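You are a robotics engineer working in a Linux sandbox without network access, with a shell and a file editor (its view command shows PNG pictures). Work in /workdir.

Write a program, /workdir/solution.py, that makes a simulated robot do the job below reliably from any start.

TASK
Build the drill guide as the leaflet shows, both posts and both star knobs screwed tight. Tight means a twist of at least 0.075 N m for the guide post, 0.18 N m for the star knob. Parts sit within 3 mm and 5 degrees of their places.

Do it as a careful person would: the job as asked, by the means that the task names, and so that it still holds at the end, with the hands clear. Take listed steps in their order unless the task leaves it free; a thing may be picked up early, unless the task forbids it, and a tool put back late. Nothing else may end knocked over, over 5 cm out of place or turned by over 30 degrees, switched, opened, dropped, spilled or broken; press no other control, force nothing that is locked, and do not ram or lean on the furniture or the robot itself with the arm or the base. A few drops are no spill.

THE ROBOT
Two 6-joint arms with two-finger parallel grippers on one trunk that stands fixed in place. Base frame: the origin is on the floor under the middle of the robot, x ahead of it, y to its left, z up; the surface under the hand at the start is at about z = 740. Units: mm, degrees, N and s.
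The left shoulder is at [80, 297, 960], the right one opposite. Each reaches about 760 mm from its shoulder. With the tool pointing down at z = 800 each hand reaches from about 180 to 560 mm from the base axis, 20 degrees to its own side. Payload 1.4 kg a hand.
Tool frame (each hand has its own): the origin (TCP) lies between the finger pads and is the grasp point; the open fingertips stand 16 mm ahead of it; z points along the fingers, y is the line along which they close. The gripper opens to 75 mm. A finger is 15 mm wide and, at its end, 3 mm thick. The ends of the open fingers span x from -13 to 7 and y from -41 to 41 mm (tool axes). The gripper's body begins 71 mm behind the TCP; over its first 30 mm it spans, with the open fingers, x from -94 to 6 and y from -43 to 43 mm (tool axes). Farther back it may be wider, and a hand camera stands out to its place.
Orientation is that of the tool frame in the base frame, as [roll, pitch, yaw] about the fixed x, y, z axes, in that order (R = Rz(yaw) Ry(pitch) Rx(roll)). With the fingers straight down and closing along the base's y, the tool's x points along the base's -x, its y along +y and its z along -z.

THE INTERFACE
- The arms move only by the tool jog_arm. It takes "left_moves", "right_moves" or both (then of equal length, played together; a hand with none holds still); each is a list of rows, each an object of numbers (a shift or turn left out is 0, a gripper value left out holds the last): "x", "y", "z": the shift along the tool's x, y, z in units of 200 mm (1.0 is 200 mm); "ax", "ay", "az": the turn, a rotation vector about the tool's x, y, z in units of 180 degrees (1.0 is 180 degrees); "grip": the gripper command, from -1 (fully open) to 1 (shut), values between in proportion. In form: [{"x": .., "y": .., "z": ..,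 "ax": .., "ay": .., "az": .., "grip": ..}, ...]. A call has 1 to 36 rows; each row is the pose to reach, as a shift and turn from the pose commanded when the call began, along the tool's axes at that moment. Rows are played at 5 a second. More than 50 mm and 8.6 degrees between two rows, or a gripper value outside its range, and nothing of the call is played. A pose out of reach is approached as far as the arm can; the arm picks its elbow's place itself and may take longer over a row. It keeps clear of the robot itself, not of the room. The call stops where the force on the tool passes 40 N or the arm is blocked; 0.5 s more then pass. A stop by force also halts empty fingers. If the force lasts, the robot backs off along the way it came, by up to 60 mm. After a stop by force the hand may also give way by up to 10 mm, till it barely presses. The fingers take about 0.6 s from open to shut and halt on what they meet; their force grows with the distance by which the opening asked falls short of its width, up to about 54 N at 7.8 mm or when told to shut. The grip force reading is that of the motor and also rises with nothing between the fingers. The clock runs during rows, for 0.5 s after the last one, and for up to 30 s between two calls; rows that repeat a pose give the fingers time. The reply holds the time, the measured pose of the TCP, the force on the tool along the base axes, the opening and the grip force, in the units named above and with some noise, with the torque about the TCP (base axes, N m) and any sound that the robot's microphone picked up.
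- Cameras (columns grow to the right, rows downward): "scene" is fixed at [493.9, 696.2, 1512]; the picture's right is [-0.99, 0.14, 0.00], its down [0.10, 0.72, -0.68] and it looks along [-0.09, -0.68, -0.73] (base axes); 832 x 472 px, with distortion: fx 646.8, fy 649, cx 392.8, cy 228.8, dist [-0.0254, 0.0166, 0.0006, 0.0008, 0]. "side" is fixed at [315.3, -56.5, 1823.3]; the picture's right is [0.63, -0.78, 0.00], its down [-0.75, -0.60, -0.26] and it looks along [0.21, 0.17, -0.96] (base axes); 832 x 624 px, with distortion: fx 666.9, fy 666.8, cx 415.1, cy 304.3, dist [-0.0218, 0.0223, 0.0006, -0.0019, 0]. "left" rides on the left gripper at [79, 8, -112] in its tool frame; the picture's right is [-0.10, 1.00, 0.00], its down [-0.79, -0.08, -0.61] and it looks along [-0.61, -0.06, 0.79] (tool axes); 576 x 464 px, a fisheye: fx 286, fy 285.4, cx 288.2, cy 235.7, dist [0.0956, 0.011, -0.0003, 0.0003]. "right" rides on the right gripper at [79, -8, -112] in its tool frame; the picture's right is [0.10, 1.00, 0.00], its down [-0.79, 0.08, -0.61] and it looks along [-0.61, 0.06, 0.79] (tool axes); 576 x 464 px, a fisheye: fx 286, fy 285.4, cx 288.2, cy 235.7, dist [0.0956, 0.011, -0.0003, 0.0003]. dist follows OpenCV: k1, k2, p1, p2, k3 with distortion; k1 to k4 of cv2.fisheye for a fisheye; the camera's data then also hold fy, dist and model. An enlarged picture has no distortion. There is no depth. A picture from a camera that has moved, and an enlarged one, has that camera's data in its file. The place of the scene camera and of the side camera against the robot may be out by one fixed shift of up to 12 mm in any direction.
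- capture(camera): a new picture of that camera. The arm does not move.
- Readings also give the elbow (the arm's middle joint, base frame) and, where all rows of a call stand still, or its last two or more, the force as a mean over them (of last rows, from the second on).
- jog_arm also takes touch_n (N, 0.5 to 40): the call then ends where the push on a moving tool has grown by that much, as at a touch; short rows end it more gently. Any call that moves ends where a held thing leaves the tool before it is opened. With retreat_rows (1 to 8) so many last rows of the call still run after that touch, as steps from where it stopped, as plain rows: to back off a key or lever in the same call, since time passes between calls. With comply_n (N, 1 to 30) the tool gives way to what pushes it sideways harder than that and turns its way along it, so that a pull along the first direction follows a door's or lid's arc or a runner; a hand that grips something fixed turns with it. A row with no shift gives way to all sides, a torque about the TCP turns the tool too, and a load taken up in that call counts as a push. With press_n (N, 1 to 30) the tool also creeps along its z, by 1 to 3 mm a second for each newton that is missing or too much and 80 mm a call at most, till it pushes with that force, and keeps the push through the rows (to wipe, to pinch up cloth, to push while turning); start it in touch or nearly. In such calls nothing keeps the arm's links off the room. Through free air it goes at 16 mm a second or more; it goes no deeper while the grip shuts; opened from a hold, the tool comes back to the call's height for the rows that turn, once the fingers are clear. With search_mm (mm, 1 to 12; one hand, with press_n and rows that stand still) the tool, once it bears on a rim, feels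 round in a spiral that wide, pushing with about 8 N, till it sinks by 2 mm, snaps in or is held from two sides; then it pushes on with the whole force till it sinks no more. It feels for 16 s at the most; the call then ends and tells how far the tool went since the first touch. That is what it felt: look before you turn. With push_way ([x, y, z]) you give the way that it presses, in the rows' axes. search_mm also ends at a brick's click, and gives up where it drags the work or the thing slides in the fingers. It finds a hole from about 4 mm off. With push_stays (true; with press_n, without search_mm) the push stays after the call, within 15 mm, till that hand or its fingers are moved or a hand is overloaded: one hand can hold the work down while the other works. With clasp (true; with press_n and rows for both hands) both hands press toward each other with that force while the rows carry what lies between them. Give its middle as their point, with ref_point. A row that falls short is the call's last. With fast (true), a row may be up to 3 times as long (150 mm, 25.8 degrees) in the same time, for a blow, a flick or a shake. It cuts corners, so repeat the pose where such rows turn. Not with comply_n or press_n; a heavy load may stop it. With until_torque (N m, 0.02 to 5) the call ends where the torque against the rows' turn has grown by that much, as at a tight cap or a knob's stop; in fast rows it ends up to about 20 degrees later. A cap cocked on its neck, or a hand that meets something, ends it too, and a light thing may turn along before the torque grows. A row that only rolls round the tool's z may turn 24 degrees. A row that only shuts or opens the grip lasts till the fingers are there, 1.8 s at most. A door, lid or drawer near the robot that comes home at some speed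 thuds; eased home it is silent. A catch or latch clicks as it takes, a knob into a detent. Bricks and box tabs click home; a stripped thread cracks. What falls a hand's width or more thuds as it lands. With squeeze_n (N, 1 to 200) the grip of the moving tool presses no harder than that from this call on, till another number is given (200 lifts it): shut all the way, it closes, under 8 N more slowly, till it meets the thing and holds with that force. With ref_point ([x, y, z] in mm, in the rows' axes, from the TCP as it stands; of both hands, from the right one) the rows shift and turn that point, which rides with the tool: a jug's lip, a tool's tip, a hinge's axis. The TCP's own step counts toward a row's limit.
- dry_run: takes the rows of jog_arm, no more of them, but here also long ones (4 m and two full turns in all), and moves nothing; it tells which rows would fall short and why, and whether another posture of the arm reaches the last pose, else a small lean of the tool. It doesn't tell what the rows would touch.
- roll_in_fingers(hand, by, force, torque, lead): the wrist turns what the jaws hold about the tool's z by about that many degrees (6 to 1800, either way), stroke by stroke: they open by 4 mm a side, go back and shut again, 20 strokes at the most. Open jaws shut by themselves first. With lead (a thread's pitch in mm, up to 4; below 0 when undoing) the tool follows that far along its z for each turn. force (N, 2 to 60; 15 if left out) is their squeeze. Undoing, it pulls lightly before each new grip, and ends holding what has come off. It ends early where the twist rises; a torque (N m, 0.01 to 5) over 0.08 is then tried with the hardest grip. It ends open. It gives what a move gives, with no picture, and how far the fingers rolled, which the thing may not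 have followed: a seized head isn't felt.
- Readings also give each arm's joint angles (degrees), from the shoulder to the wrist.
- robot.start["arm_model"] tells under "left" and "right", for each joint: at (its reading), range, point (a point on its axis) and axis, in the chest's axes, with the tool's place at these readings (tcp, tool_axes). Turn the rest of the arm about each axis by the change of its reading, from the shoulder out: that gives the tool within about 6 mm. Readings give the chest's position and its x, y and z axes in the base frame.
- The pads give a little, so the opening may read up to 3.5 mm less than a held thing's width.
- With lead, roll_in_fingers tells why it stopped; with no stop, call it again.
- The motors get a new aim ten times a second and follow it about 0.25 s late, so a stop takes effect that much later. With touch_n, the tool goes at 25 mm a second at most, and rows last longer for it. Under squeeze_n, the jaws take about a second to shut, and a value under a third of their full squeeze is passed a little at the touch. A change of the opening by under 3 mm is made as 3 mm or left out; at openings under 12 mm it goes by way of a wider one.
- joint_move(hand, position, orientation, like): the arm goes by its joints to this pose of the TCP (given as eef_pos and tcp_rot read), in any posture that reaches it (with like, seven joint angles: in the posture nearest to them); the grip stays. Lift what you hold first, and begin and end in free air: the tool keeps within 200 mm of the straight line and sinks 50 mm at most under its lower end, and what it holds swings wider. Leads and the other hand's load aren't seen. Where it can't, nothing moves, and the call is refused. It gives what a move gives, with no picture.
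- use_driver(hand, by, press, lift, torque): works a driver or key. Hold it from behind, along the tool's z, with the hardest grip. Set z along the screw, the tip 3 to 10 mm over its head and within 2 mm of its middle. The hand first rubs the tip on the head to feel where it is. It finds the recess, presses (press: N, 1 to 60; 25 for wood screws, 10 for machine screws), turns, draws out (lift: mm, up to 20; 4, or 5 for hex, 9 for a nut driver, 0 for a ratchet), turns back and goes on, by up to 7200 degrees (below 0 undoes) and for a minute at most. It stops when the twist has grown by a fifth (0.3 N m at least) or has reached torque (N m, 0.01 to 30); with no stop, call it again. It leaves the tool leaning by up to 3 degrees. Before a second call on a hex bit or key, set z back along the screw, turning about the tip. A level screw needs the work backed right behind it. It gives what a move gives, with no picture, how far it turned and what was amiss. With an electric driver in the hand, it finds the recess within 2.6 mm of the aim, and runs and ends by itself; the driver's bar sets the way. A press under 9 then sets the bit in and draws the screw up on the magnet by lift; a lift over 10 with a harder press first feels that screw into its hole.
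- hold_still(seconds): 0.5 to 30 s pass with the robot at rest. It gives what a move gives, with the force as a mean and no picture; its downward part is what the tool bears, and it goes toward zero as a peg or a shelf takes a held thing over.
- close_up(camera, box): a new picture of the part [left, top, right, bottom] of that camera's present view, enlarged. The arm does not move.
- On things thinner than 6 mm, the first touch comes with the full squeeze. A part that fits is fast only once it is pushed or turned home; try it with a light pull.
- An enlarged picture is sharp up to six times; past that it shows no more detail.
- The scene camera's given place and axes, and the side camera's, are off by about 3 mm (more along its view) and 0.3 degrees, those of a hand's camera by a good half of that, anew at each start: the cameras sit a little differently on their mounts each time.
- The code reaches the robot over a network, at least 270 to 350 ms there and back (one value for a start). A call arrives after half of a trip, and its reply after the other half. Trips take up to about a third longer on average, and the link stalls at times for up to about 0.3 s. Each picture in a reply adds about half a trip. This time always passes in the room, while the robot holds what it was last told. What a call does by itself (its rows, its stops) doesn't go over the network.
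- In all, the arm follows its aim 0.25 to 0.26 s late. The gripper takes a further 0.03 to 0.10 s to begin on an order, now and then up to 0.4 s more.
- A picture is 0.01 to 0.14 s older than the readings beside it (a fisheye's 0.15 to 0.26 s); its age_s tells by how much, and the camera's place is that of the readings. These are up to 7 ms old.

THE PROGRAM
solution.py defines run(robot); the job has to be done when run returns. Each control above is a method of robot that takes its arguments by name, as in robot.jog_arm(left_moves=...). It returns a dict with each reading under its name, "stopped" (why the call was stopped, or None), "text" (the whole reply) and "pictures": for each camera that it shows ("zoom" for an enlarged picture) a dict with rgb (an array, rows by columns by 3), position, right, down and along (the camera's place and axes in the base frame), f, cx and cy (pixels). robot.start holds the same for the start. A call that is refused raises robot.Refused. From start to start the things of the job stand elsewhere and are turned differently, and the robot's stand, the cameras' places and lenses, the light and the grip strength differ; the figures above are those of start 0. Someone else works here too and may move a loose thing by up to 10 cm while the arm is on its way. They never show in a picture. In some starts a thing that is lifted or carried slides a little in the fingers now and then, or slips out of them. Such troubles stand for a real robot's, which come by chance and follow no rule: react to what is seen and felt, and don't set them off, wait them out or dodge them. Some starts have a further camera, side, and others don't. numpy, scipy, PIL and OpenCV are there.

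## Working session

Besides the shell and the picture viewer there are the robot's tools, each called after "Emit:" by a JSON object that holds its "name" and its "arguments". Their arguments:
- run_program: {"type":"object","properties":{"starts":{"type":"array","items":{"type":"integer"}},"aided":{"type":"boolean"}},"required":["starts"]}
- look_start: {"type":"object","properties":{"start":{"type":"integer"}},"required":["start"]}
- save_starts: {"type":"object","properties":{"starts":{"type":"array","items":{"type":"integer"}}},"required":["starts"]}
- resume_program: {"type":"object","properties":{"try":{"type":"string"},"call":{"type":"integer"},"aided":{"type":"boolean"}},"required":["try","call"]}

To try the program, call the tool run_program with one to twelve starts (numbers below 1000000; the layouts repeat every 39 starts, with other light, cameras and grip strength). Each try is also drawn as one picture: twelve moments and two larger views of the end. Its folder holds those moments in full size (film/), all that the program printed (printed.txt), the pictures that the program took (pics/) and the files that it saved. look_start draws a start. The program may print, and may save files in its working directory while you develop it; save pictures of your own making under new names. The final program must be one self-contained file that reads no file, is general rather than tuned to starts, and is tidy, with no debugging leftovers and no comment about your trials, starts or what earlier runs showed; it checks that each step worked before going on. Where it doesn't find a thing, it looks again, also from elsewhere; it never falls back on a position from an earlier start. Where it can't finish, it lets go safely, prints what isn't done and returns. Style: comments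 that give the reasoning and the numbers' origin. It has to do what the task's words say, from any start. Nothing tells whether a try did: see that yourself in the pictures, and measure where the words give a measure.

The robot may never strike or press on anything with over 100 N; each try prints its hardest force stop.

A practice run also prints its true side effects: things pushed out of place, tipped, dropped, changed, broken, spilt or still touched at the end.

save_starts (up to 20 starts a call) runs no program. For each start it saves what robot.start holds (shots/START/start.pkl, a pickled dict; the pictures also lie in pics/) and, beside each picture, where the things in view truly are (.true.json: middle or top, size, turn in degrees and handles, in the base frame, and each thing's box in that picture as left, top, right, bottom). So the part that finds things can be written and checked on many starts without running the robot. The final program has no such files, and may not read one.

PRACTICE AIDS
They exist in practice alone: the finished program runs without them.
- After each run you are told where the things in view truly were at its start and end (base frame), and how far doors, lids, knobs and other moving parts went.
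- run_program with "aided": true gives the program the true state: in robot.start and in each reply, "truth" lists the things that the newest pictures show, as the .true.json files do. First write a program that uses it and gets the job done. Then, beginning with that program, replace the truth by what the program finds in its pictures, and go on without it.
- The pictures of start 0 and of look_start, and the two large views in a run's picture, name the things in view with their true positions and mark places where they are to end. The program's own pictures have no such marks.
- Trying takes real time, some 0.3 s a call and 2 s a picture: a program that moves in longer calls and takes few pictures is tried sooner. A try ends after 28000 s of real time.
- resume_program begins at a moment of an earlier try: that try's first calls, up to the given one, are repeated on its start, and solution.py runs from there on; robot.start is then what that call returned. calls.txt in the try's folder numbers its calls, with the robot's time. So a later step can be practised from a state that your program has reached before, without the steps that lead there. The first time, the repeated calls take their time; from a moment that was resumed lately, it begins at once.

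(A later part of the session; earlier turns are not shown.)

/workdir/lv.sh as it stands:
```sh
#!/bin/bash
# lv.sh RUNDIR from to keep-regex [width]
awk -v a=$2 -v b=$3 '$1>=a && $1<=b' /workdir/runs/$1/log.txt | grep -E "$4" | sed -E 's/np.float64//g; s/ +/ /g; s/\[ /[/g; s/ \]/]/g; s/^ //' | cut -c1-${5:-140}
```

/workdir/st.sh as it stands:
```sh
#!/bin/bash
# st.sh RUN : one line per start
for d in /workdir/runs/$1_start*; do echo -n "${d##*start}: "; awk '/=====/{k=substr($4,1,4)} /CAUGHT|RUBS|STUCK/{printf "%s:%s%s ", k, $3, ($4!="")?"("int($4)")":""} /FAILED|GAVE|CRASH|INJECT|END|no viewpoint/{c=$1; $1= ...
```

```bash
cd /workdir; cat src/d_finding.py
```

```text
# ---------------------------------------------------------------------------------------------
# Finding the things on the table
# ---------------------------------------------------------------------------------------------

COUNTS = {"base": 1, "carriage": 1, "yoke": 1, "insert": 1, "seat": 2, "knob": 2, "spring": 2,
          "rack": 1, "bush": 1, "post": 2}
RACK_SLOTS = (("post", 0, 6), ("post", -65, 6), ("bush", 60, 14))   # x along the rack, and z
REST_HEIGHT = 14.0      # of the carriage's lowest point, as it lies on its rest
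# The tilts at which a part may come to lie after a fall: leaning on something, on its side, upside
# down. Springs and the yoke are the same either way up.
FALLEN = {"base": [], "carriage": [20, 90], "yoke": [], "insert": [25, 90, 155, 180], "seat": [25, 90, 155, 180],
          "knob": [55, 90, 180], "spring": [90], "bush": [80, 180], "post": [90]}
LYING = {kind: tilt for kind, tilts in FALLEN.items() for tilt in tilts if abs(tilt - 90) < 20}
FLOORS = {"base": PLATE, "rack": 34.0}      # the heights of the flat tops that a part may fall on
Fallen = collections.namedtuple("Fallen", "kind near radius")      # and where it is likely to lie
SURE = 0.5              # chance likenesses seldom get a support this high
CELL = 3.0              # mm between the points of a grid over the table
GRID = np.stack(np.meshgrid(np.arange(101, 860, CELL), np.arange(-630, 630, CELL), TABLE), 3)[:, :, 0]
REACH = 720.0           # beyond this from both shoulders nothing can be picked up

# Poses to look from: x, y (to the hand's own side), azimuth and tilt. The camera sees from about
# the tilt to 40 degrees beyond it, so the first two cover the table's near and far half.
LOOKOUTS = ((360, 215, 0, 8), (450, 200, 0, 26), (400, 60, -20, 15), (400, 400, 0, 15),
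            (290, 250, 0, 0), (480, 60, -25, 30), (480, 380, 20, 30))
LOOKOUT_HEIGHT = 1030.0     # 85 mm over the finished guide


class Finder(Cell):
    def in_reach(self, points):
        far = np.min([norm((points - arm.shoulder)[..., :2]) for arm in self.arms], 0)
        return (far < REACH) & (points[..., 0] > 120)

    def loose(self, kind):
        """The things of that kind that are neither built in nor held."""
        return [t for t in self.of_kind(kind) if not t.fitted and t.parent not in self.arms]

    def all_found(self, kind):
        return len(self.of_kind(kind)) == COUNTS[kind] and all(t.proof > SURE for t in self.loose(kind))

    def unexplained(self, view, points, seen, but=()):
        """Which of the points show neither the robot nor a thing that is surely there, but for those named."""
        arm, eye = view.arm, view.arm.camera.pose[:3, 3]
        known = [(t.shape, t.pose) for t in self.things if t not in but
                 and (t in seen or t.root.proof > SURE or t.parent in seen + self.arms or t.kind == "rest")]
        return ~(hidden(points, eye, arm.solids()[:3], 3) | hidden(points, eye, known, 4)
                 | hidden(points, eye, self.other(arm).solids(), 25))

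    def amid_table(self, view, patch, seen):
        """Whether mostly table shows round a patch of the picture. Round the leaflet's drawings it
        doesn't: the table keeps its tint within 0.12 even in shadow, and paper is 0.18 or more off."""
        inner, outer = (cv2.dilate(np.uint8(patch), np.ones((size, size))) for size in (5, 15))
        ring = np.argwhere(outer > inner)
        ring = ring[self.unexplained(view, view.on_level(ring[:, ::-1], TABLE), seen)]
        return (norm(view.tint[tuple(ring.T)] - view.arm.table_tint) < 0.15).sum() >= 0.5 * len(ring)

    def blob_guesses(self, view, mask, kinds, seen, fallen):
        """Takes the largest unexplained patch that has the size of one of these kinds out of the
        mask, and returns each kind that it might be, with its pose."""
        # What has fallen may lie on the base or on the rack, unless it is of the base's own colour.
        stands = [t for t in self.things if t.kind in FLOORS and fallen and fallen.kind in kinds and "base" not in kinds]
        behind = stands + self.of_kind("rest") * ("knob" not in kinds)      # only its shadows are of a part's colour
        mask[rows, columns] = self.unexplained(view, view.on_level(np.c_[columns, rows], TABLE), seen, behind)
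        count, labels = cv2.connectedComponents(cv2.morphologyEx(np.uint8(mask), cv2.MORPH_CLOSE, np.ones((3, 3))))
        sizes = np.bincount(labels.ravel())
        for label in sorted((i for i in range(1, count) if sizes[i] > 20), key=lambda i: -sizes[i]):
            blob, guesses = np.argwhere(labels == label)[:, ::-1], []
            centre = view.on_level([blob.mean(0)], TABLE)
            floor = max([0] + [FLOORS[t.kind] for t in stands if t.shape.distance(
                apply(inv(t.pose), view.on_level([blob.mean(0)], TABLE + FLOORS[t.kind] + 8) - 10 * UP))[0] < 0])
            for kind in kinds:
                shape, postures = SHAPES[kind], [(0, 0)] * (kind != "bush" and not floor)
                if fallen and kind == fallen.kind and norm((centre[0] - fallen.near)[:2]) < fallen.radius:
                    postures += [(0, 3)] + [
                        (turn, tilt) for tilt in FALLEN[kind] for turn in range(0, 360, 30 if tilt < 180 else 360)
                        if turn % 180 == 90 or kind != "spring"]
                for turn, tilt in postures:
                    raised = shift(z=floor + REST_HEIGHT * (kind == "carriage" and not tilt))
                    level = apply(raised @ shape.resting(UP, 0, tilt), shape.coloured)[:, 2].mean()
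                    spots = view.on_level(blob, level)[:, :2]
                    longest = np.linalg.eigh(np.cov(spots.T))[1][:, 1]
                    T = raised @ shape.resting(spots.mean(0), heading(longest) + turn, tilt)
                    area = ConvexHull(view.pixels_of(apply(T, shape.coloured))).volume
                    if self.in_reach(T[:3, 3]) and 0.2 < len(blob) / area < 1.7:
                        guesses.append((kind, T))
            # The carriage is raised, and may show against the leaflet.
            if guesses and ("carriage" in kinds or self.amid_table(view, labels == label, seen)):
                mask[labels == label] = False
                return guesses
        return []

    def laid_flat(self, view, image, height, seen, but=()):
        """The image as if it showed the grid at that height over the table, and where that is unexplained."""
        points = GRID.reshape(-1, 3) + height * UP
        pixels = view.pixels_of(points)
        usable = view.within(pixels, 8)
        usable[usable] = self.unexplained(view, points[usable], seen, but)
        flat = cv2.remap(image, np.float32(pixels).reshape(len(GRID), -1, 2), None, cv2.INTER_LINEAR)
        return flat, usable.reshape(GRID.shape[:2])

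    def peaks(self, scores, least, apart):
        """The three best places of the grid, each with the index of its best score."""
        best = scores.max(0) * self.in_reach(GRID)
        for _ in range(3):
            at = np.unravel_index(best.argmax(), best.shape)
            self.note("  peak", GRID[at], scores.argmax(0)[at], best[at])  # DBG
            if best[at] > least:
                yield GRID[at], scores.argmax(0)[at]
            best[norm(GRID - GRID[at]) < apart] = 0

    def post_guesses(self, view, seen):
        """A fallen post may lie across other things, so it is sought as a straight grey streak with
        other hues 12 mm to either side."""
        low = [t for t in self.things if t.middle[2] < TABLE + 33 and t.kind != "post"]
        tint, usable = self.laid_flat(view, view.tint - view.arm.table_tint, 10, seen, low)
        grey, scores = usable & (tint[..., 1] > 0.05) & (np.abs(tint[..., 0]) < 0.3), []
        for turn in range(0, 180, 3):
            along, across = spun(turn)[:2, :2].T
            flanks = [cv2.warpAffine(tint, np.c_[np.eye(2), side / CELL * across], tint.shape[1::-1]) for side in (-12, 12)]
            contrast = np.minimum(*(norm(tint - flank) for flank in flanks))
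            line = cv2.line(np.zeros((57, 57), np.float32), *np.round(28 + np.outer([-28, 28], along)).astype(int).tolist(), 1.0)
            scores.append(cv2.filter2D(np.float32(grey * contrast / (contrast + 0.1)), -1, line / line.sum()))
        for point, i in self.peaks(np.array(scores), 0.25, 70):
            yield [("post", shift(z=4) @ SHAPES["post"].resting(point, 3 * i + turn, 90) @ shift(z=run))
                   for turn in (-90, 90) for run in (-20, 0, 20)]

    def rack_guesses(self, view, seen):
        """The rack is of the table's own colour, so it is sought by its outline: the picture is laid
        flat at the heights of its top and its foot, and a rectangle is slid over both."""
        length, width, height = 2 * SHAPES["rack"].bounds[1]
        half, slopes = 36, []
        for z in (height, 0):
            flat, usable = self.laid_flat(view, view.log.mean(2), z, seen)
            slopes.append([cv2.Sobel(flat, -1, *order) / 8 * usable for order in ((1, 0), (0, 1))])
        scores = np.zeros((45, *GRID.shape[:2]))
        for i, (turn, sides) in itertools.product(range(45), ((0, (length, width)), (90, (width, length)))):
            T, lines = spun(4 * i + turn), np.zeros((2 * half + 1,) * 2, np.float32)
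            for side in (-1, 1):
                ends = apply(T, np.c_[np.array([(-1, side), (1, side)]) * sides / 2, [0, 0]])
                cv2.line(lines, *np.round(ends[:, :2] / CELL + half).astype(int).tolist(), 1.0)
            lines *= sides[0] / (length + width) / lines.sum()
            for weight, (gx, gy) in zip((1, 0.5), slopes):
                clear = (np.abs(gx * T[0, 1] + gy * T[1, 1]) - np.abs(gx * T[0, 0] + gy * T[1, 0])).clip(0)
                scores[i] += weight * cv2.filter2D(np.float32(clear / (clear + 0.03)), -1, lines)
        for point, i in self.peaks(scores * (GRID[..., 0] > 260), 0.25, 15):
            yield [("rack", shift(*point) @ spun(4 * i + turn)) for turn in (0, 180)]

    def enter(self, kind, T, seen):
        """Lists a thing at a rough pose: as a known one that was near there, as the least sure one if
        all of its kind are known already, and else as a new one. Returns it and what stands in it."""
        sigma = spread(100, 0.1, 0.05, {"rack": 3, "knob": 15}.get(kind, 8) * bool(SHAPES[kind].period))
        if lean(T) > 1:     # it has fallen, and may lie on something
            sigma = spread(100, 4, 3, 3 if kind == "post" else 10)
        near = [t for t in self.loose(kind) if t not in seen and norm(t.pose[:3, 3] - T[:3, 3]) < 25]
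        if near or len(self.of_kind(kind)) == COUNTS[kind]:
            thing = min(near or self.loose(kind), key=lambda t: t.proof)
            thing.proof *= not near
            flipped = kind == "base" and thing.pose[:3, 0] @ T[:3, 0] < 0
            thing.put(None, T @ spun(180 * flipped), np.zeros(6))
        else:
            thing = Thing(self.belief, kind, None, T, np.zeros(6))
            self.things = self.things + [thing] + [
                Thing(self.belief, part, thing, shift(x, 0, z), spread(0.7, 0.3, 1.5 * (part == "post"), 0))
                for part, x, z in RACK_SLOTS if kind == "rack"]
        thing.loosen(sigma)
        return [thing] + [t for t in self.things if t.parent is thing]

    def let_rest(self, part):
        """One view tells the height of a fallen part only to about 6 mm. But each half of it that seems
        to be in the surface under it, or hardly above that, rests on it."""
        skin = part.shape.skin
        floor = max([0] + [FLOORS[t.kind] for t in self.things if t.kind in FLOORS and (
            np.abs(apply(inv(t.pose) @ part.pose, skin))[:, :2] < t.shape.bounds[1][:2] + 5).all()])
        upper = skin[:, 2] > part.shape.bounds[0][2]
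        for half in sorted((skin[upper], skin[~upper]), key=lambda half: apply(part.pose, half)[:, 2].min()):
            up = part.pose[2, :3]
            lowest = half[(half @ up).argmin()]
            height = apply(part.pose, lowest)[2] - TABLE - floor
            if height < 3:
                self.belief.observe(np.r_[up, cross(lowest, up)] @ part.sway(), -height, 0.3)

    def overlaps(self, part):
        """Whether a tenth of the part would be inside the base, or inside what is built into that."""
        depths = [t.shape.distance(apply(inv(t.pose) @ part.pose, part.shape.skin))
                  for t in self.things if t is not part and (t.fitted or t.kind == "base" and t.proof > SURE)]
        return bool(depths) and (np.min(depths, 0) < -1.5).mean() > 0.1

    def choose(self, view, part, poses, sigma):
        """Gives a fallen part the one of these poses that the view fits best, if it fits any. Sigma has
        the errors of each in its columns, in the room's axes."""
        def support(T):
            part.put(None, T, adjoint(inv(T) @ shift(*apply(T, part.shape.bounds[0]))) @ sigma)
            return part.support if self.fit(view, [part]) else 0

        supports = []
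        for T in poses:
            with self.belief.trial():
                supports.append(support(T))
        self.note("  likenesses", supports)  # DBG
        return any(supports) and support(poses[np.argmax(supports)]) > 0

    def identify(self, arm, guesses, seen):
        """Tries the guesses in one enlarged picture. Enters the best and returns it, if it matches."""
        points = [apply(T, SHAPES[kind].skin) for kind, T in guesses]
        points += [apply(T, [(-65, 0, POST_LENGTH)]) for kind, T in guesses if kind == "rack"]
        view = self.picture(arm, np.vstack(points), 15)
        best, things = (0, None), self.things
        for kind, T in guesses:
            # With more freedom a fallen thing fits a little better, and only a dropped one is likely to lie.
            dropped = len(self.of_kind(kind)) < COUNTS[kind]
            handicap = 0.05 * (lean(T) > 1) + 0.15 * (lean(T) > 1 and not dropped)
            with self.belief.trial():
                group = self.enter(kind, T, seen)
                least = max(0.42, group[0].proof + 0.08)
                found = self.fit(view, group if kind == "rack" else group[:1], 0.3)
                support = sum(t.support for t in found) / (len(group) if kind == "rack" else 1)
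                self.note("  try", kind, T[:2, 3], "%.0f %.2f" % (lean(T), support))  # DBG
                if group[0] in found and support - handicap > max(least, best[0]):
                    # Small things also fit the lettering on the base, but for their colour.
                    fit = Fit(view, group[0], functools.partial(self.blockers, arm, group[0]))
                    self.note("    painted %.2f" % fit.colour_share(("black", "steel")), self.overlaps(group[0]))  # DBG
                    if (lean(T) < 1 or fit.colour_share(("black", "steel")) > 0.33) and not self.overlaps(group[0]):
                        best = support - handicap, (kind, T)
            self.things = things
        if best[1] is None:
            return []
        kind, T = best[1]
        group = self.enter(kind, T, seen)
        self.fit(view, group, 0.3)
        if group[0].lies and kind != "post":     # it looks much the same end for end
            view = self.picture(arm, apply(group[0].pose, group[0].shape.skin), 30)
            self.choose(view, group[0], [group[0].pose, group[0].end_for_end], np.diag(spread(4, 3, 2, 2)))
        if lean(T) > 1 and kind != "post":
            self.let_rest(group[0])
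        [self.tell(t) for t in group]  # DBG
        if kind == "carriage" and lean(T) < 1:
            for rest in self.of_kind("rest"):
                self.forget(rest)
            self.things = self.things + [
                Thing(self.belief, "rest", None, shift(z=-REST_HEIGHT) @ group[0].pose, np.zeros(6))]
        return group

    def scan(self, arm, fallen=None):
        """Looks over the table: checks the known things, and enters new and moved ones. What may have
        fallen is also sought lying. Returns the things that it saw."""
        view = self.picture(arm)
        if arm.table_tint is None:
            # From a lookout, the middle of the picture's upper half is nearly all table.
            arm.table_tint = np.median(view.tint[60:200, 160:420], (0, 1))
        standing = [t for t in self.things if t.kind != "rest" and t.parent not in self.arms]
        seen = self.fit(view, sorted(standing, key=lambda t: (t.kind != "base", t.parent is not None)))
        for thing in standing:
            # Before a doubtful thing is sought elsewhere, its own place gets a closer look.
            if (thing.proof < SURE and not thing.fitted and view.within(view.pixels_of([thing.middle]), 20)[0]
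                    and not hidden(thing.middle[None], arm.camera.pose[:3, 3], arm.solids()[:3])[0]):
                seen += self.look(arm, [thing], border=20, doubts=(4,))

        def seek(*kinds):
            mask = view.painted(SHAPES[kinds[0]].colour)
            for _ in range(6):
                wanted = [kind for kind in kinds if not self.all_found(kind)]
                guesses = wanted and self.blob_guesses(view, mask, wanted, seen, fallen)
                if not guesses:
                    break
                seen.extend(self.identify(arm, guesses, seen))

        # The base comes first: its outline also tells how the camera truly stands to the table.
        seek("base", "carriage")
        for kind in ("yoke", "insert", "seat"):
            seek(kind)
        if all(rack.missed and len(self.family(rack)) > 1 for rack in self.of_kind("rack")):
            for guesses in self.rack_guesses(view, seen):
                seen += self.identify(arm, guesses, seen)
                if any(t.kind == "rack" for t in seen):
                    break
        seek("knob", "spring")
        if fallen and fallen.kind == "post":
            for guesses in self.post_guesses(view, seen):
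                if not self.all_found("post"):
                    seen += self.identify(arm, guesses, seen)
        elif fallen and SHAPES[fallen.kind].colour == "steel":
            seek(fallen.kind)
        return seen

    def lookouts(self):
        """The arms and poses to look over the table from."""
        for x, y, azimuth, tilt in LOOKOUTS:
            for arm in self.arms[::-1]:
                side = np.sign(arm.shoulder[1])
                yield arm, tool_pose((x, y * side, LOOKOUT_HEIGHT), azimuth * side, tilt)

    def park(self, arm):
        """Takes the hand out of the other's way, high up at its own side."""
        side = np.sign(arm.shoulder[1])
        T = tool_pose((330, 400 * side, LOOKOUT_HEIGHT), 20 * side, 10)
        if norm(arm.pose[:3, 3] - T[:3, 3]) > 30:
            self.travel(arm, T)

    def go_looking(self, arm, T):
        """Goes to a lookout; False if there is no room."""
        q = arm.posture(T, 0)
        if q is None or self.room(arm, q, alone=True) < 25:
            return False
        with contextlib.suppress(Blocked):
            if self.room(arm, q) < 30:
                self.park(self.other(arm))
            self.travel(arm, T, None if arm.held else 75)
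            return True
        return False

    def watch_from_aside(self, helper, points, things, keep_off, line=None):
        """Brings the free hand's camera to see the points from across a line: by default that of the other
        hand's view, whose shapes at work are keep_off. False, with the hand parked, if there is no such place."""
        middle = points.mean(0)
        line = unit((middle - self.other(helper).camera.pose[:3, 3] if line is None else line) * [1, 1, 0])
        solids = self.other(helper).solids() + self.fixtures
        solids += [(t.shape, t.pose) for t in self.things if t not in things]
        rated = []
        for azimuth, dip, far in itertools.product(range(-120, 121, 12), (15, 25, 38, 52), (220, 275, 330, 390)):
            way = apply(spun(azimuth), [np.cos(dip * DEG), 0, -np.sin(dip * DEG)])
            # The points are to appear 20 degrees above the picture's middle, clear of the fingers.
            T = tool_pose((0, 0, 0), azimuth, 90 - dip - 18)
            T = shift(*(middle - far * way - apply(T, helper.mount[:3, 3]))) @ T
            q = helper.posture(T)
            if q is not None and q[2] < 148 * DEG:      # folded farther, the arm meets the trunk
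                across = abs(cross(line, unit(way * [1, 1, 0]))[2])
                rated.append((min(across, 0.95) - abs(dip - 25) / 150 - far / 600 - 0.05 * abs(q[5])
                              - hidden(points, middle - far * way, solids).mean(), T, q))
        blocked = []
        for _, T, q in sorted(rated, key=lambda r: -r[0]):
            if (len(blocked) < 5 and all(norm(q - other) > 25 * DEG for other in blocked)
                    and self.room(helper, q, 75) > 25 and clearance(helper.solids(q, 75), keep_off, 45) >= 45):
                with contextlib.suppress(Blocked):
                    self.travel(helper, T, 75, persist=False)
                    self.note("viewpoint", _, q / DEG)  # DBG
                    return True
                blocked.append(q)
        self.note("no viewpoint")  # DBG
        self.park(helper)
        return False

    def find_ends(self, view, post):
        """The outline tells little of a post's place along its axis. But along it the picture changes just at
        the ends and at the two shoulders, and it is grey on the threads but mostly not beyond them."""
        runs, axis = np.arange(-200, 200, 0.5), post.pose[:3, 2]
        across = unit(cross(axis, view.arm.camera.pose[:3, 3] - post.middle))
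        points = post.middle + runs[:, None] * axis + np.linspace(-2, 2, 5)[:, None, None] * across
        pixels = np.float32(view.pixels_of(points.reshape(-1, 3))).reshape(5, -1, 2)
        log, tint = (cv2.remap(image, pixels, None, cv2.INTER_LINEAR, borderMode=cv2.BORDER_REPLICATE)
                     for image in (view.log, view.tint))
        change = norm(gaussian_filter1d(log, 3, axis=1, order=1)).mean(0)
        change /= change + 0.015
        grey = np.exp(-(norm(tint - np.median(tint[:, np.abs(runs) < 40], (0, 1))) / 0.13) ** 2).mean(0)
        marks = np.array([0, POST_FOOT, POST_SHOULDER, POST_LENGTH])
        ends = np.r_[3:12:2, POST_LENGTH - np.r_[3:12:2]]

        def rating(run, scale):
            def mean(profile, heights):
                return np.interp(run + scale * (heights - POST_LENGTH / 2), runs, profile).mean()
            return (mean(change, marks) - mean(change, np.linspace(20, 148, 50))
                    + (mean(grey, ends) - mean(grey, ends + 14 * np.sign(ends - 90))) / 2)

        rated = [(rating(run, scale), run, scale)
                 for run in range(-70, 71) for size in np.linspace(0.8, 1.24, 34) for scale in (-size, size)]
        _, run, scale = max(rated)
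        self.note("  ends", np.array(max(rated)), np.array(max(r for r in rated if r[2] * scale < 0)))  # DBG
        return shift(*(run * axis)) @ (post.pose if scale > 0 else post.end_for_end)

    def look_across(self, post):
        """From above, a fallen post tells only the plane that it shares with the eye: it may lean on something,
        by up to 20 degrees, and its ends are hard to tell. A look from its side shows both."""
        ray, line = unit(post.eye - post.middle), post.pose[:3, 2]
        sigma = np.c_[np.r_[15 * ray, 0, 0, 0], np.r_[0, 0, 0, 10.5 * DEG * unit(cross(line, ray))],
                      np.r_[6 * line, 0, 0, 0], np.diag(spread(1.5, 1, 0.5, 0.5))]
        poses = [shift(*(8 * ray + run * line)) @ post.pose for run in (-40, -20, 0, 20, 40)]
        points = post.middle + 10 * UP + np.linspace(-120, 120, 25)[:, None] * line
        for arm in sorted(self.arms, key=lambda a: norm(a.shoulder - post.middle)):
            self.park(self.other(arm))
            if self.watch_from_aside(arm, points, [post], [], line):
                view = self.picture(arm, points, 35)
                self.fit(view, [t for t in self.things if t.kind in FLOORS])
                if self.choose(view, post, poses, sigma):
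                    post.put(None, self.find_ends(view, post), spread(1.5, 1.5, 1, 1))
                    self.fit(view, [post], 0.3)
                    post.loosen(spread(2, 3, 1.5, 1))
                    self.let_rest(post)
                    self.tell(post)  # DBG
                    return

    def survey(self):
        """Finds all things, from as many lookouts as it takes."""
        for i, (arm, T) in enumerate(self.lookouts()):
            if i >= 4 and all(self.all_found(kind) for kind in COUNTS if kind != "rack"):
                break
            if self.go_looking(arm, T):
                if arm.table_tint is None:
                    self.calibrate(arm)
                self.scan(arm)

    def search(self, kind, near):
        """Looks for all loose things of that kind from one lookout after another, the nearest first."""
        def distance(lookout):
            """With some chance in it, so that a search that is repeated gets other views."""
            return norm(apply(lookout[1], (-100, 0, 260))[:2] - near[:2]) + self.random.uniform(0, 80)

        # A fallen part that was missed may fit the same wrong pose again, so it is sought afresh.
        for thing in self.loose(kind):
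            if thing.lies and not thing.proof:
                self.forget(thing)
        for i, (arm, T) in enumerate(sorted(self.lookouts(), key=distance)):
            if self.go_looking(arm, T):
                self.scan(arm, Fallen(kind, near, 250 + 50 * i))
            if self.all_found(kind):
                break
        if all(thing.proof < SURE / 2 for thing in self.loose(kind)):
            raise Failed("the %s is nowhere to be seen" % kind)
        for thing in self.loose(kind):
            if thing.proof < SURE / 2:
                self.forget(thing)
            elif thing.lies and kind == "post":
                self.look_across(thing)
```

```bash
cd /workdir; ./st.sh 037 700; cat dev/lab.py
```

```text
66: [92 INJECT drop insert [358.17 -0.64 790.91] 7 10] [95 insert is not in its place] [101 insert can't be brought to its place from where] [108 insert can't be brought to its place from where] [114 insert can't be brought to its place from where] [117 insert can't be brought to its place from where] [120 insert can't be brought to its place from where] [124 insert can't be brought to its place from where] [124 GAVE UP insert can't be brought to its place fr] [138 INJECT drop bush [357.77 -0.76 806.99] 7 10] [141 bush is not in its place] [161 bush slipped out of fingers] [185 bush is no longer where it was] bush:STUCK(36) bush:STUCK(35) bush:STUCK(38) [262 left hand met something] [275 left ha
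67: [61 INJECT drop insert [360.59 6.32 789.89] 5 7] [64 insert is not in its place] [109 INJECT drop bush [529.65 -2.34 811.7 ] 4 13] [109 bush was dropped] [344 INJECT drop seat [443.6 135.2 920.87] 5 15] [344 seat was dropped] [417 INJECT drop seat [429.14 104.27 906.68] 2 12] [417 seat was dropped] [490 INJECT drop spring [349.13 -6.09 960.96] 4 11] [490 spring was dropped] [499 spring is no longer where it was] [510 things have moved round spring] [510 spring can't be brought to its place from where] [524 spring can't be brought to its place from where] [533 spring is no longer where it was] [613 INJECT drop spring [313.21 97.1 984.37] 5 11] [613 spring was dropped] [665 INJECT drop carriag
68: [85 INJECT drop insert [361.12 1.48 791.42] 4 8] [88 insert is not in its place] [135 INJECT drop bush [363.08 -0.37 807.81] 4 8] [138 bush is not in its place] bush:RUBS(14) [386 INJECT drop seat [387.72 83.75 956.74] 5 13] [386 seat was dropped] [431 INJECT drop seat [315.32 99.49 962.16] 7 13] [431 seat was dropped] [499 INJECT drop spring [302.73 87.61 936.79] 3 13] [499 spring was dropped] [547 INJECT drop spring [361.49 61.89 983. ] 6 10] [550 spring is not in its place] [562 spring is no longer where it was] [595 spring is no longer where it was] [630 spring is no longer where it was] [665 spring is no longer where it was] [732 things have moved round spring] [746 spring did not come 
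69: [54 INJECT drop insert [424.03 43.44 796.21] 2 8] [54 insert was dropped] [99 INJECT drop bush [401.33 37.78 814.33] 5 10] [99 bush was dropped] [108 bush is no longer where it was] [127 no viewpoint] [319 INJECT drop seat [439.44 107.94 928.52] 6 14] [319 seat was dropped] [386 INJECT drop seat [313.71 136.19 962.72] 5 11] [386 seat was dropped] [412 things have moved round seat] [459 INJECT drop spring [465.39 75.14 939.4 ] 6 14] [459 spring was dropped] [509 INJECT drop spring [361.48 103.94 984.18] 7 11] [512 spring is not in its place] [563 INJECT drop carriage [518.51 -0.5 938.11] 4 13] [563 carriage was dropped] [638 INJECT drop yoke [353.29 -99.46 964.77] 6 15] [638 yoke was dropped]
70: [57 INJECT drop insert [359.25 -21.05 795.76] 5 8] [60 insert is not in its place] [113 INJECT drop bush [426.88 -1.19 811.05] 4 10] [113 bush was dropped] bush:STUCK(20) [357 INJECT drop seat [406.83 17.69 909.2 ] 3 12] [357 seat was dropped] [432 INJECT drop seat [315.82 81.51 962.7 ] 6 12] [432 seat was dropped] [503 INJECT drop spring [438.52 129.48 917.3 ] 4 14] [503 spring was dropped] [555 INJECT drop spring [357.41 105.24 940.22] 3 11] [555 spring was dropped] [609 INJECT drop carriage [ 535.34 -179.99 917.76] 2] [609 carriage was dropped] carr:RUBS(1) [698 INJECT drop yoke [ 368.41 -124.02 964.59] 7 14] [698 yoke was dropped] [751 INJECT drop knob [ 314.77 -114.81 964.64] 7 13] [751
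71: [54 INJECT drop insert [363.92 -1.05 793.48] 6 8] [57 insert is not in its place] [104 INJECT drop bush [397.65 9.67 808.45] 3 8] [104 bush was dropped] [124 no viewpoint] [135 bush has not settled in its place] [139 bush is no longer where it was] [168 bush can't be brought to its place from where i] [190 bush can't be brought to its place from where i] [210 bush can't be brought to its place from where i] [230 bush can't be brought to its place from where i] [230 GAVE UP bush can't be brought to its place from] [430 INJECT drop seat [433.82 173.58 911.23] 4 15] [430 seat was dropped] [479 INJECT drop seat [329.43 112.64 942.23] 5 12] [479 seat was dropped] [525 INJECT drop spring [267.76 5
72: [75 INJECT drop insert [360.88 0.37 792.65] 6 8] [90 INJECT drop bush [359.15 -4.19 806.5 ] 7 11] [93 bush is not in its place] [104 bush is no longer where it was] bush:STUCK(0) [134 bush would not go in] bush:RUBS(10) [342 INJECT drop seat [453.78 94.61 918.25] 5 14] [342 seat was dropped] [415 INJECT drop seat [354.61 146.52 880.76] 2 13] [415 seat was dropped] [460 INJECT drop spring [431.04 117.13 940.08] 4 13] [460 spring was dropped] [512 INJECT drop spring [354.27 121.23 940.19] 3 11] [512 spring was dropped] [565 INJECT drop carriage [534.83 -51.56 930.85] 2 1] [565 carriage was dropped] [650 INJECT drop yoke [ 314.81 -143.72 899.99] 2 14] [650 yoke was dropped] [705 INJECT drop kno
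73: [55 INJECT drop insert [406.57 135.56 813.38] 6 11] [55 insert was dropped] [100 INJECT drop bush [460.69 35.85 815.53] 4 11] [100 bush was dropped] bush:RUBS(4) [336 things have moved round seat] [347 INJECT drop seat [453.57 137.62 902.34] 6 16] [347 seat was dropped] [392 INJECT drop seat [515.33 167.73 920.13] 3 12] [392 seat was dropped] [457 INJECT drop spring [429.09 215.69 882.88] 2 14] [457 spring was dropped] [506 INJECT drop spring [346.55 118.73 937.84] 3 11] [506 spring was dropped] [554 INJECT drop carriage [404.39 -48.03 976. ] 7 14] [554 carriage was dropped] [648 INJECT drop yoke [383.71 -8.46 984.58] 7 14] [651 yoke is not in its place] [705 INJECT drop knob [302.86 -99.94 
74: [39 base slipped out of fingers] [56 INJECT drop insert [386.33 38.74 792.06] 3 8] [56 insert was dropped] [99 INJECT drop bush [362.15 23.17 805.44] 7 9] [102 bush is not in its place] [338 INJECT drop seat [434.68 116.62 890.3 ] 4 15] [338 seat was dropped] [377 seat is no longer where it was] [393 INJECT drop seat [360.98 138.64 933.07] 5 13] [393 seat was dropped] [442 INJECT drop spring [406.42 59.87 977. ] 7 14] [442 spring was dropped] [498 INJECT drop spring [335.58 132.3 965.41] 6 13] [498 spring was dropped] [550 INJECT drop carriage [ 480.73 -101.22 949.74] 6] [550 carriage was dropped] [617 carriage is nowhere to be seen] [623 carriage is no longer where it was] [685 carriage is 
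75: [35 INJECT drop insert [451.95 -2.39 791.25] 4 6] [38 insert is not in its place] [88 INJECT drop bush [510.04 26.7 810.24] 3 9] [88 bush was dropped] [328 INJECT drop seat [525.44 173.57 945.72] 3 14] [328 seat was dropped] [375 INJECT drop seat [448.81 103.14 919.53] 2 10] [375 seat was dropped] [427 INJECT drop spring [402.27 -14.2 994.73] 7 13] [427 spring was dropped] [473 INJECT drop spring [431.17 74.21 983.68] 5 10] [476 spring is not in its place] [516 spring can't be made out in fingers] [518 spring can't be made out in fingers] [553 INJECT drop carriage [548.73 -75.17 944.48] 4 1] [553 carriage was dropped] carr:RUBS(1) [630 INJECT drop yoke [ 351.29 -128.17 928.34] 6 16] [630 yok
"""Fits things to one recorded picture, offline."""
from errdata import *
import sys; sys.path.insert(0,'/tmp')
def find(run,ov):
    o=cv2.imread(sorted(glob.glob(f'/workdir/runs/{run}/ov/{ov}*'))[-1]); best=None; s=lambda i:cv2.resize(i,(40,40),interpolation=cv2.INTER_AREA)
    c=int(ov[:4]); fs=[f for f in sorted(glob.glob(f'/workdir/runs/{run}/pics/*.png')) if c-3<=int(os.path.basename(f).split('_')[0])<=c*1.35+10]
    for f in fs:
        i=cv2.imread(f)
        if i.shape==o.shape:
            d=np.abs(s((i/255.)**0.7*255)-s(o)).mean()
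            if best is None or d<best[0]: best=d,f
    return best[1]
def scene(run,f,side,gap=75,loose=1):
    n=int(run.split('start')[1])%39; start=pickle.load(open(f'/workdir/shots/{n}/start.pkl','rb')); pic=json.load(open(f[:-3]+'json'))
    c=Cell.__new__(Cell); c.belief=Belief(); c.note=c.draw=lambda *a:None; c.fixtures=[]; c.things=[]
    a=FreeArm(c.belief,side,start); c.arms=[a,a]; a.solids=lambda s=a.solids:s()[:3]; a.read=camera_pose(pic)@inv(a.mount); a.gap=gap
    c.belief.reset(a,a.ERRORS*loose)
    pic['rgb']=np.array(Image.open(f).convert('RGB')); v=View(pic,a); a.table_tint=np.median(v.tint,(0,1))
    return c,a,v
from dbg import *
def snap(path):
    d,pic,side,idx,a,k=pickle.load(open('/workdir/runs/'+path,'rb'))
    c=Job.__new__(Job); c.__dict__.update(d); c.note=c.draw=c.tell=lambda *a:None
    arm=c.arms[side=='right']; v=View(pic,arm); c.picture=lambda *a,**k:v
    return c,arm,v,[c.things[i] for i in idx],a,k
def show(c,v,things,name,k=1):
    overlay(v,things,lambda t:c.blockers(v.arm,t),'/workdir/pics/'+name+'.png',k=k)
```

```bash
cd /workdir; for s in 72 74 75; do echo == $s; grep -n -E "INJECT drop knob|FAILED|GAVE" runs/037_start$s/log.txt | tail -8 | cut -c1-140; done; cat dev/dbg.py
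```

```text
== 72
3517:836  1459 FAILED the knob is nowhere to be seen
4430:891  1551 FAILED the knob is nowhere to be seen
5382:942  1638 FAILED the knob is nowhere to be seen
6442:995  1738 FAILED the knob is nowhere to be seen
7221:1043  1817 FAILED the knob is nowhere to be seen
8091:1094  1901 FAILED the knob is nowhere to be seen
8822:1144  1977 FAILED the knob is nowhere to be seen
8823:1144  1977 GAVE UP the knob is nowhere to be seen
== 74
9078:977  2067 FAILED the knob was dropped
10463:1042  2175 FAILED the knob is nowhere to be seen
11780:1113  2293 FAILED the knob is nowhere to be seen
12577:1166  2370 FAILED the knob is no longer where it was
13718:1221  2470 FAILED the knob is nowhere to be seen
14735:1285  2568 FAILED the knob is nowhere to be seen
15341:1327  2630 FAILED the knob is no longer where it was
15342:1327  2630 GAVE UP the knob is no longer where it was
== 75
4286:834  1474 FAILED the knob is nowhere to be seen
5364:894  1578 FAILED the knob is nowhere to be seen
6482:952  1683 FAILED the knob is nowhere to be seen
7629:1010  1778 FAILED the knob is nowhere to be seen
8737:1069  1876 FAILED the knob is nowhere to be seen
9743:1125  1970 FAILED the knob is nowhere to be seen
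10821:1182  2071 FAILED the knob is nowhere to be seen
10822:1182  2071 GAVE UP the knob is nowhere to be seen
import sys; sys.path.insert(0,'/workdir/dev')
from core import *
import pickle,time
np.set_printoptions(suppress=True,linewidth=200,precision=2)
KIND={'drill guide base':'base','centre insert':'insert','spring seat':'seat','top yoke':'yoke','chuck carriage':'carriage','star knob':'knob','return spring':'spring','guide post':'post','drill bush':'bush','post rack':'rack','carriage rest':'rest'}
def overlay(view,things,blockers,path=None,k=2,col=(0,255,0),img=None):
    if img is None:
        g=(view.rgb/255.)**0.7*255
        img=cv2.resize(g.astype(np.uint8),None,fx=k,fy=k,interpolation=cv2.INTER_CUBIC)
    for t in things:
        if t.kind=='rest': continue
        try: F=Fit(view,t,lambda:blockers(t)); F.view=view; px=F.outline(spacing=4)[0]
        except Exception as e: continue
        for x,y in px[view.within(px,0)]:
            cv2.circle(img,(int((x+.5)*k),int((y+.5)*k)),1 if k>1 else 0,col,-1)
    if path: cv2.imwrite(path,img[...,::-1])
    return img

import os
class Dev:
    """Mixed into the job in practice runs."""
    _log=None; _n=0; calls=0; clock=0; truth={}; DRAW=True
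    def note(s,*a):
        if Dev._log is None: Dev._log=open('log.txt','w')
        if a[0] in('FAILED','  STUCK'): s.dump()
        print('%3d %5.0f'%(s.calls,s.clock),*[np.round(x,2) if isinstance(x,(float,np.ndarray,list)) and not (isinstance(x,list) and x and not isinstance(x[0],float)) else x for x in a],file=Dev._log,flush=True)
    _ring=collections.deque(maxlen=4)
    def fit(s,view,things,*a,**k):
        if s.DRAW and (things or a):
            d={k:v for k,v in s.__dict__.items() if k not in('robot','reply')}
            try: Dev._ring.append((s.calls,pickle.dumps((d,Dev._pic,view.arm.side,[s.things.index(t) for t in things],a,k))))
            except Exception: pass
        return super().fit(view,things,*a,**k)
    _pic=None
    def dump(s):
        os.makedirs('snap',exist_ok=True)
        for i,(c,b) in enumerate(Dev._ring): open('snap/%04d_%d.pkl'%(c,i),'wb').write(b)
        Dev._ring.clear()
    def call(s,name,**kw):
        r=super().call(name,**kw)
        if name in('capture','close_up'): Dev._pic=dict(list(r['pictures'].values())[0])
        pass; s.calls+=1; s.clock=r.get('clock',s.clock)
        if r.get('stopped'): s.note('   STOP',name,r['stopped'][:110])
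        for line in r['text'].split('\n'):
            if name not in('capture','close_up') and not line.startswith(('left','right','chest','clock','stopped')): s.note('   TEXT',line[:150])
        if 'truth' in r:
            s.truth=r['truth']; s.watch_truth()
        s.reply=r
        return r
    _last={}
    def watch_truth(s):
        # logs things that moved or tipped while no hand held their kind
        for kind in set(KIND.values()):
            now=[x for x in s.truth if KIND.get(x['name'])==kind]
            old=Dev._last.setdefault(kind,[])
            held=any(a.held and a.held.kind==kind for a in s.arms)
            for x in now:
                c=np.array(x['centre'])
                near=[o for o in old if norm(np.array(o['centre'])-c)<4 and abs((o.get('tilt') or 0)-(x.get('tilt') or 0))<8]
                if not near:
                    if not held and len(old)>=COUNTS.get(kind,1): s.note('   TRUTH moved',kind,x['centre'],'tilt',x.get('tilt'),'yaw',x['yaw'])
                    old.append(x)
                else: near[0].update(x) if held else None
    def draw(s,view,things,found):
        if not s.DRAW: return
        bl=lambda t:s.blockers(view.arm,t)
        img=overlay(view,found,bl,k=1); img=overlay(view,[t for t in things if t not in found],bl,k=1,col=(255,0,255),img=img)
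        os.makedirs('ov',exist_ok=True); Dev._n+=1; cv2.imwrite('ov/%04d_%s%d.jpg'%(s.calls,view.arm.side[0],Dev._n%10),img[...,::-1],[1,92])
    def tell(s,t):
        c=apply(t.pose,t.shape.bounds[0]); tr=[x for x in s.truth if KIND.get(x['name'])==t.kind]
        x=min(tr,key=lambda x:norm(np.array(x['centre'])-c)) if tr else None
        s.note('  ',t.kind,'believed',c,'foot %.1f lean %.1f'%(t.pose[2,3],lean(t.pose)),*(['true',x['centre'],x['foot_top_z'],x.get('tilt'),x['yaw']] if x else []))
    def true(s,t):
        c=apply(t.pose,t.shape.bounds[0]); tr=[x for x in s.truth if KIND.get(x['name'])==t.kind]
        x=min(tr,key=lambda x:norm(np.array(x['centre'])-c)) if tr else None
        return x and '%s z%d t%s y%d'%([int(v) for v in x['centre'][:2]],x['foot_top_z'][0],x.get('tilt'),x['yaw'])
    def checkpoint(s,tag):
        r,s.robot=s.robot,None; rep,s.reply=getattr(s,'reply',None),None
        pickle.dump(s.__dict__,open('ck_%s.pkl'%tag,'wb')); s.robot=r; s.reply=rep; s.note('CHECKPOINT',tag,'call',s.calls)
    @classmethod
    def restore(cls,robot,run,tag):
        s=cls.__new__(cls); s.__dict__.update(pickle.load(open(f'/workdir/runs/{run}/ck_{tag}.pkl','rb'))); s.robot=robot; return s
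    def from_truth(s):
        for t in s.robot.start['truth']:
            if t['name'] in KIND:
                s.things.append(Thing(s.belief,KIND[t['name']],None,shift(*t['centre'][:2],t['foot_top_z'][0])@spun(t['yaw']),spread(1.5,.1,.05,1*bool(SHAPES[KIND[t['name']]].period)) if KIND[t['name']]!='post' else spread(1,.3,1,0)))
        g=lambda k:[t for t in s.things if t.kind==k]
        if not g('rest'): s.things.append(Thing(s.belief,'rest',None,shift(z=-14)@g('carriage')[0].pose,spread(1,.1,.05,1)))
        for t in g('post')+g('bush'): t.hand_over(g('rack')[0])
        g('carriage')[0].hand_over(g('rest')[0])
```

```bash
cd /workdir; ./lv.sh 037_start72 785 836 "try|painted|INJECT|FAILED|believed|likeness" 110 | head -70
```

```text
791 1380 try knob [183.63 -132.04] 0 0.00
791 1380 try knob [183.22 -131.78] 3 0.00
791 1380 try knob [176.13 -132.64] 55 0.00
791 1380 try knob [178.22 -136.28] 55 0.00
791 1380 try knob [181.86 -138.38] 55 0.00
791 1380 try knob [186.05 -138.39] 55 0.00
791 1380 try knob [189.69 -136.29] 55 0.00
791 1380 try knob [191.79 -132.66] 55 0.00
791 1380 try knob [191.8 -128.46] 55 0.00
791 1380 try knob [189.7 -124.82] 55 0.00
791 1380 try knob [186.07 -122.72] 55 0.00
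791 1380 try knob [181.87 -122.72] 55 0.00
791 1380 try knob [178.24 -124.81] 55 0.00
791 1380 try knob [176.13 -128.44] 55 0.00
791 1380 try knob [173.92 -135.2] 90 0.00
791 1380 try knob [176.48 -139.64] 90 0.00
791 1380 try knob [180.92 -142.21] 90 0.00
791 1380 try knob [186.04 -142.22] 90 0.00
791 1380 try knob [190.48 -139.66] 90 0.00
791 1380 try knob [193.05 -135.22] 90 0.00
791 1380 try knob [193.06 -130.1] 90 0.00
791 1380 try knob [190.5 -125.66] 90 0.00
791 1380 try knob [186.06 -123.09] 90 0.00
791 1380 try knob [180.94 -123.09] 90 0.00
791 1380 try knob [176.5 -125.64] 90 0.00
791 1380 try knob [173.93 -130.08] 90 0.00
791 1380 try knob [182.64 -136.4] 180 0.00
792 1380 try knob [307.48 -5.3] 0 0.00
792 1380 try knob [306.91 -5.05] 3 0.00
792 1380 try knob [299.19 -4.45] 55 0.00
792 1380 try knob [300.32 -8.49] 55 0.00
792 1380 try knob [303.33 -11.42] 55 0.00
792 1380 try knob [307.4 -12.46] 55 0.00
792 1380 try knob [311.44 -11.32] 55 0.00
792 1380 try knob [314.37 -8.31] 55 0.00
792 1380 try knob [315.4 -4.25] 55 0.00
792 1380 try knob [314.27 -0.21] 55 0.00
792 1380 try knob [311.26 2.73] 55 0.00
792 1380 try knob [307.19 3.76] 55 0.00
792 1380 try knob [303.15 2.62] 55 0.00
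792 1380 try knob [300.22 -0.38] 55 0.00
792 1380 try knob [297.66 -5.82] 90 0.00
792 1380 try knob [299.04 -10.75] 90 0.00
792 1380 try knob [302.71 -14.33] 90 0.00
792 1380 try knob [307.68 -15.6] 90 0.00
792 1380 try knob [312.61 -14.21] 90 0.00
792 1380 try knob [316.19 -10.54] 90 0.00
792 1380 try knob [317.45 -5.57] 90 0.39
792 1380 try knob [316.07 -0.64] 90 0.00
792 1380 try knob [312.4 2.94] 90 0.00
792 1380 try knob [307.43 4.2] 90 0.00
792 1380 try knob [302.5 2.82] 90 0.00
792 1380 try knob [298.92 -0.85] 90 0.00
792 1380 try knob [308.02 -8.1] 180 0.00
795 1387 try knob [454.77 -216.34] 0 0.00
795 1387 try knob [454.09 -216.26] 3 0.00
795 1387 try knob [446.06 -216.74] 55 0.00
795 1387 try knob [447.59 -220.65] 55 0.00
795 1387 try knob [450.86 -223.28] 55 0.00
795 1387 try knob [455.01 -223.91] 55 0.00
795 1387 try knob [458.92 -222.39] 55 0.00
795 1387 try knob [461.55 -219.12] 55 0.00
795 1387 try knob [462.19 -214.97] 55 0.00
795 1387 try knob [460.66 -211.05] 55 0.00
795 1387 try knob [457.39 -208.43] 55 0.00
795 1387 try knob [453.24 -207.79] 55 0.00
795 1387 try knob [449.33 -209.31] 55 0.00
795 1387 try knob [446.7 -212.59] 55 0.00
795 1387 try knob [445.2 -217.62] 90 0.00
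795 1387 try knob [447.06 -222.39] 90 0.00
```

```bash
cd /workdir; ./lv.sh 037_start72 785 900 "try knob \[4[3-6]|painted|INJECT|FAILED|believed|likeness" 110 | awk '!/try/ || $NF>0' | head -60; ls runs/037_start72/ov | sed -n '/^079[0-9]/p' | head -20; ls runs/037_start72/snap | head -30 | tr '\n' ' '; grep -n "knob" src/a_geometry.py
```

```text
804 1403 painted 0.07 False
836 1459 FAILED the knob is nowhere to be seen
845 1468 painted 0.30 True
845 1468 painted 0.30 True
876 1522 painted 0.04 False
876 1522 painted 0.04 False
891 1551 FAILED the knob is nowhere to be seen
894 1554 painted 0.30 True
894 1554 painted 0.30 True
894 1554 painted 0.30 True
0790_l9.jpg
0791_l0.jpg
0791_l1.jpg
0791_l2.jpg
0791_l3.jpg
0791_l4.jpg
0791_l5.jpg
0791_l6.jpg
0791_l7.jpg
0791_l8.jpg
0791_l9.jpg
0792_l0.jpg
0792_l1.jpg
0792_l2.jpg
0792_l3.jpg
0792_l4.jpg
0792_l5.jpg
0792_l6.jpg
0792_l7.jpg
0792_l8.jpg
0093_0.pkl 0093_1.pkl 0093_2.pkl 0093_3.pkl 0096_0.pkl 0099_1.pkl 0100_2.pkl 0103_3.pkl 0127_0.pkl 0128_1.pkl 0132_2.pkl 0133_3.pkl 0333_0.pkl 0335_1.pkl 0338_2.pkl 0341_3.pkl 0407_0.pkl 0409_1.pkl 0411_2.pkl 0414_3.pkl 0452_0.pkl 0454_1.pkl 0456_2.pkl 0459_3.pkl 0503_0.pkl 0505_1.pkl 0508_2.pkl 0511_3.pkl 0551_0.pkl 0555_1.pkl 357:def knob_shape():
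411:    "sheen": sheen_shape(), "carriage": carriage_shape(), "yoke": yoke_shape(), "knob": knob_shape(),
```

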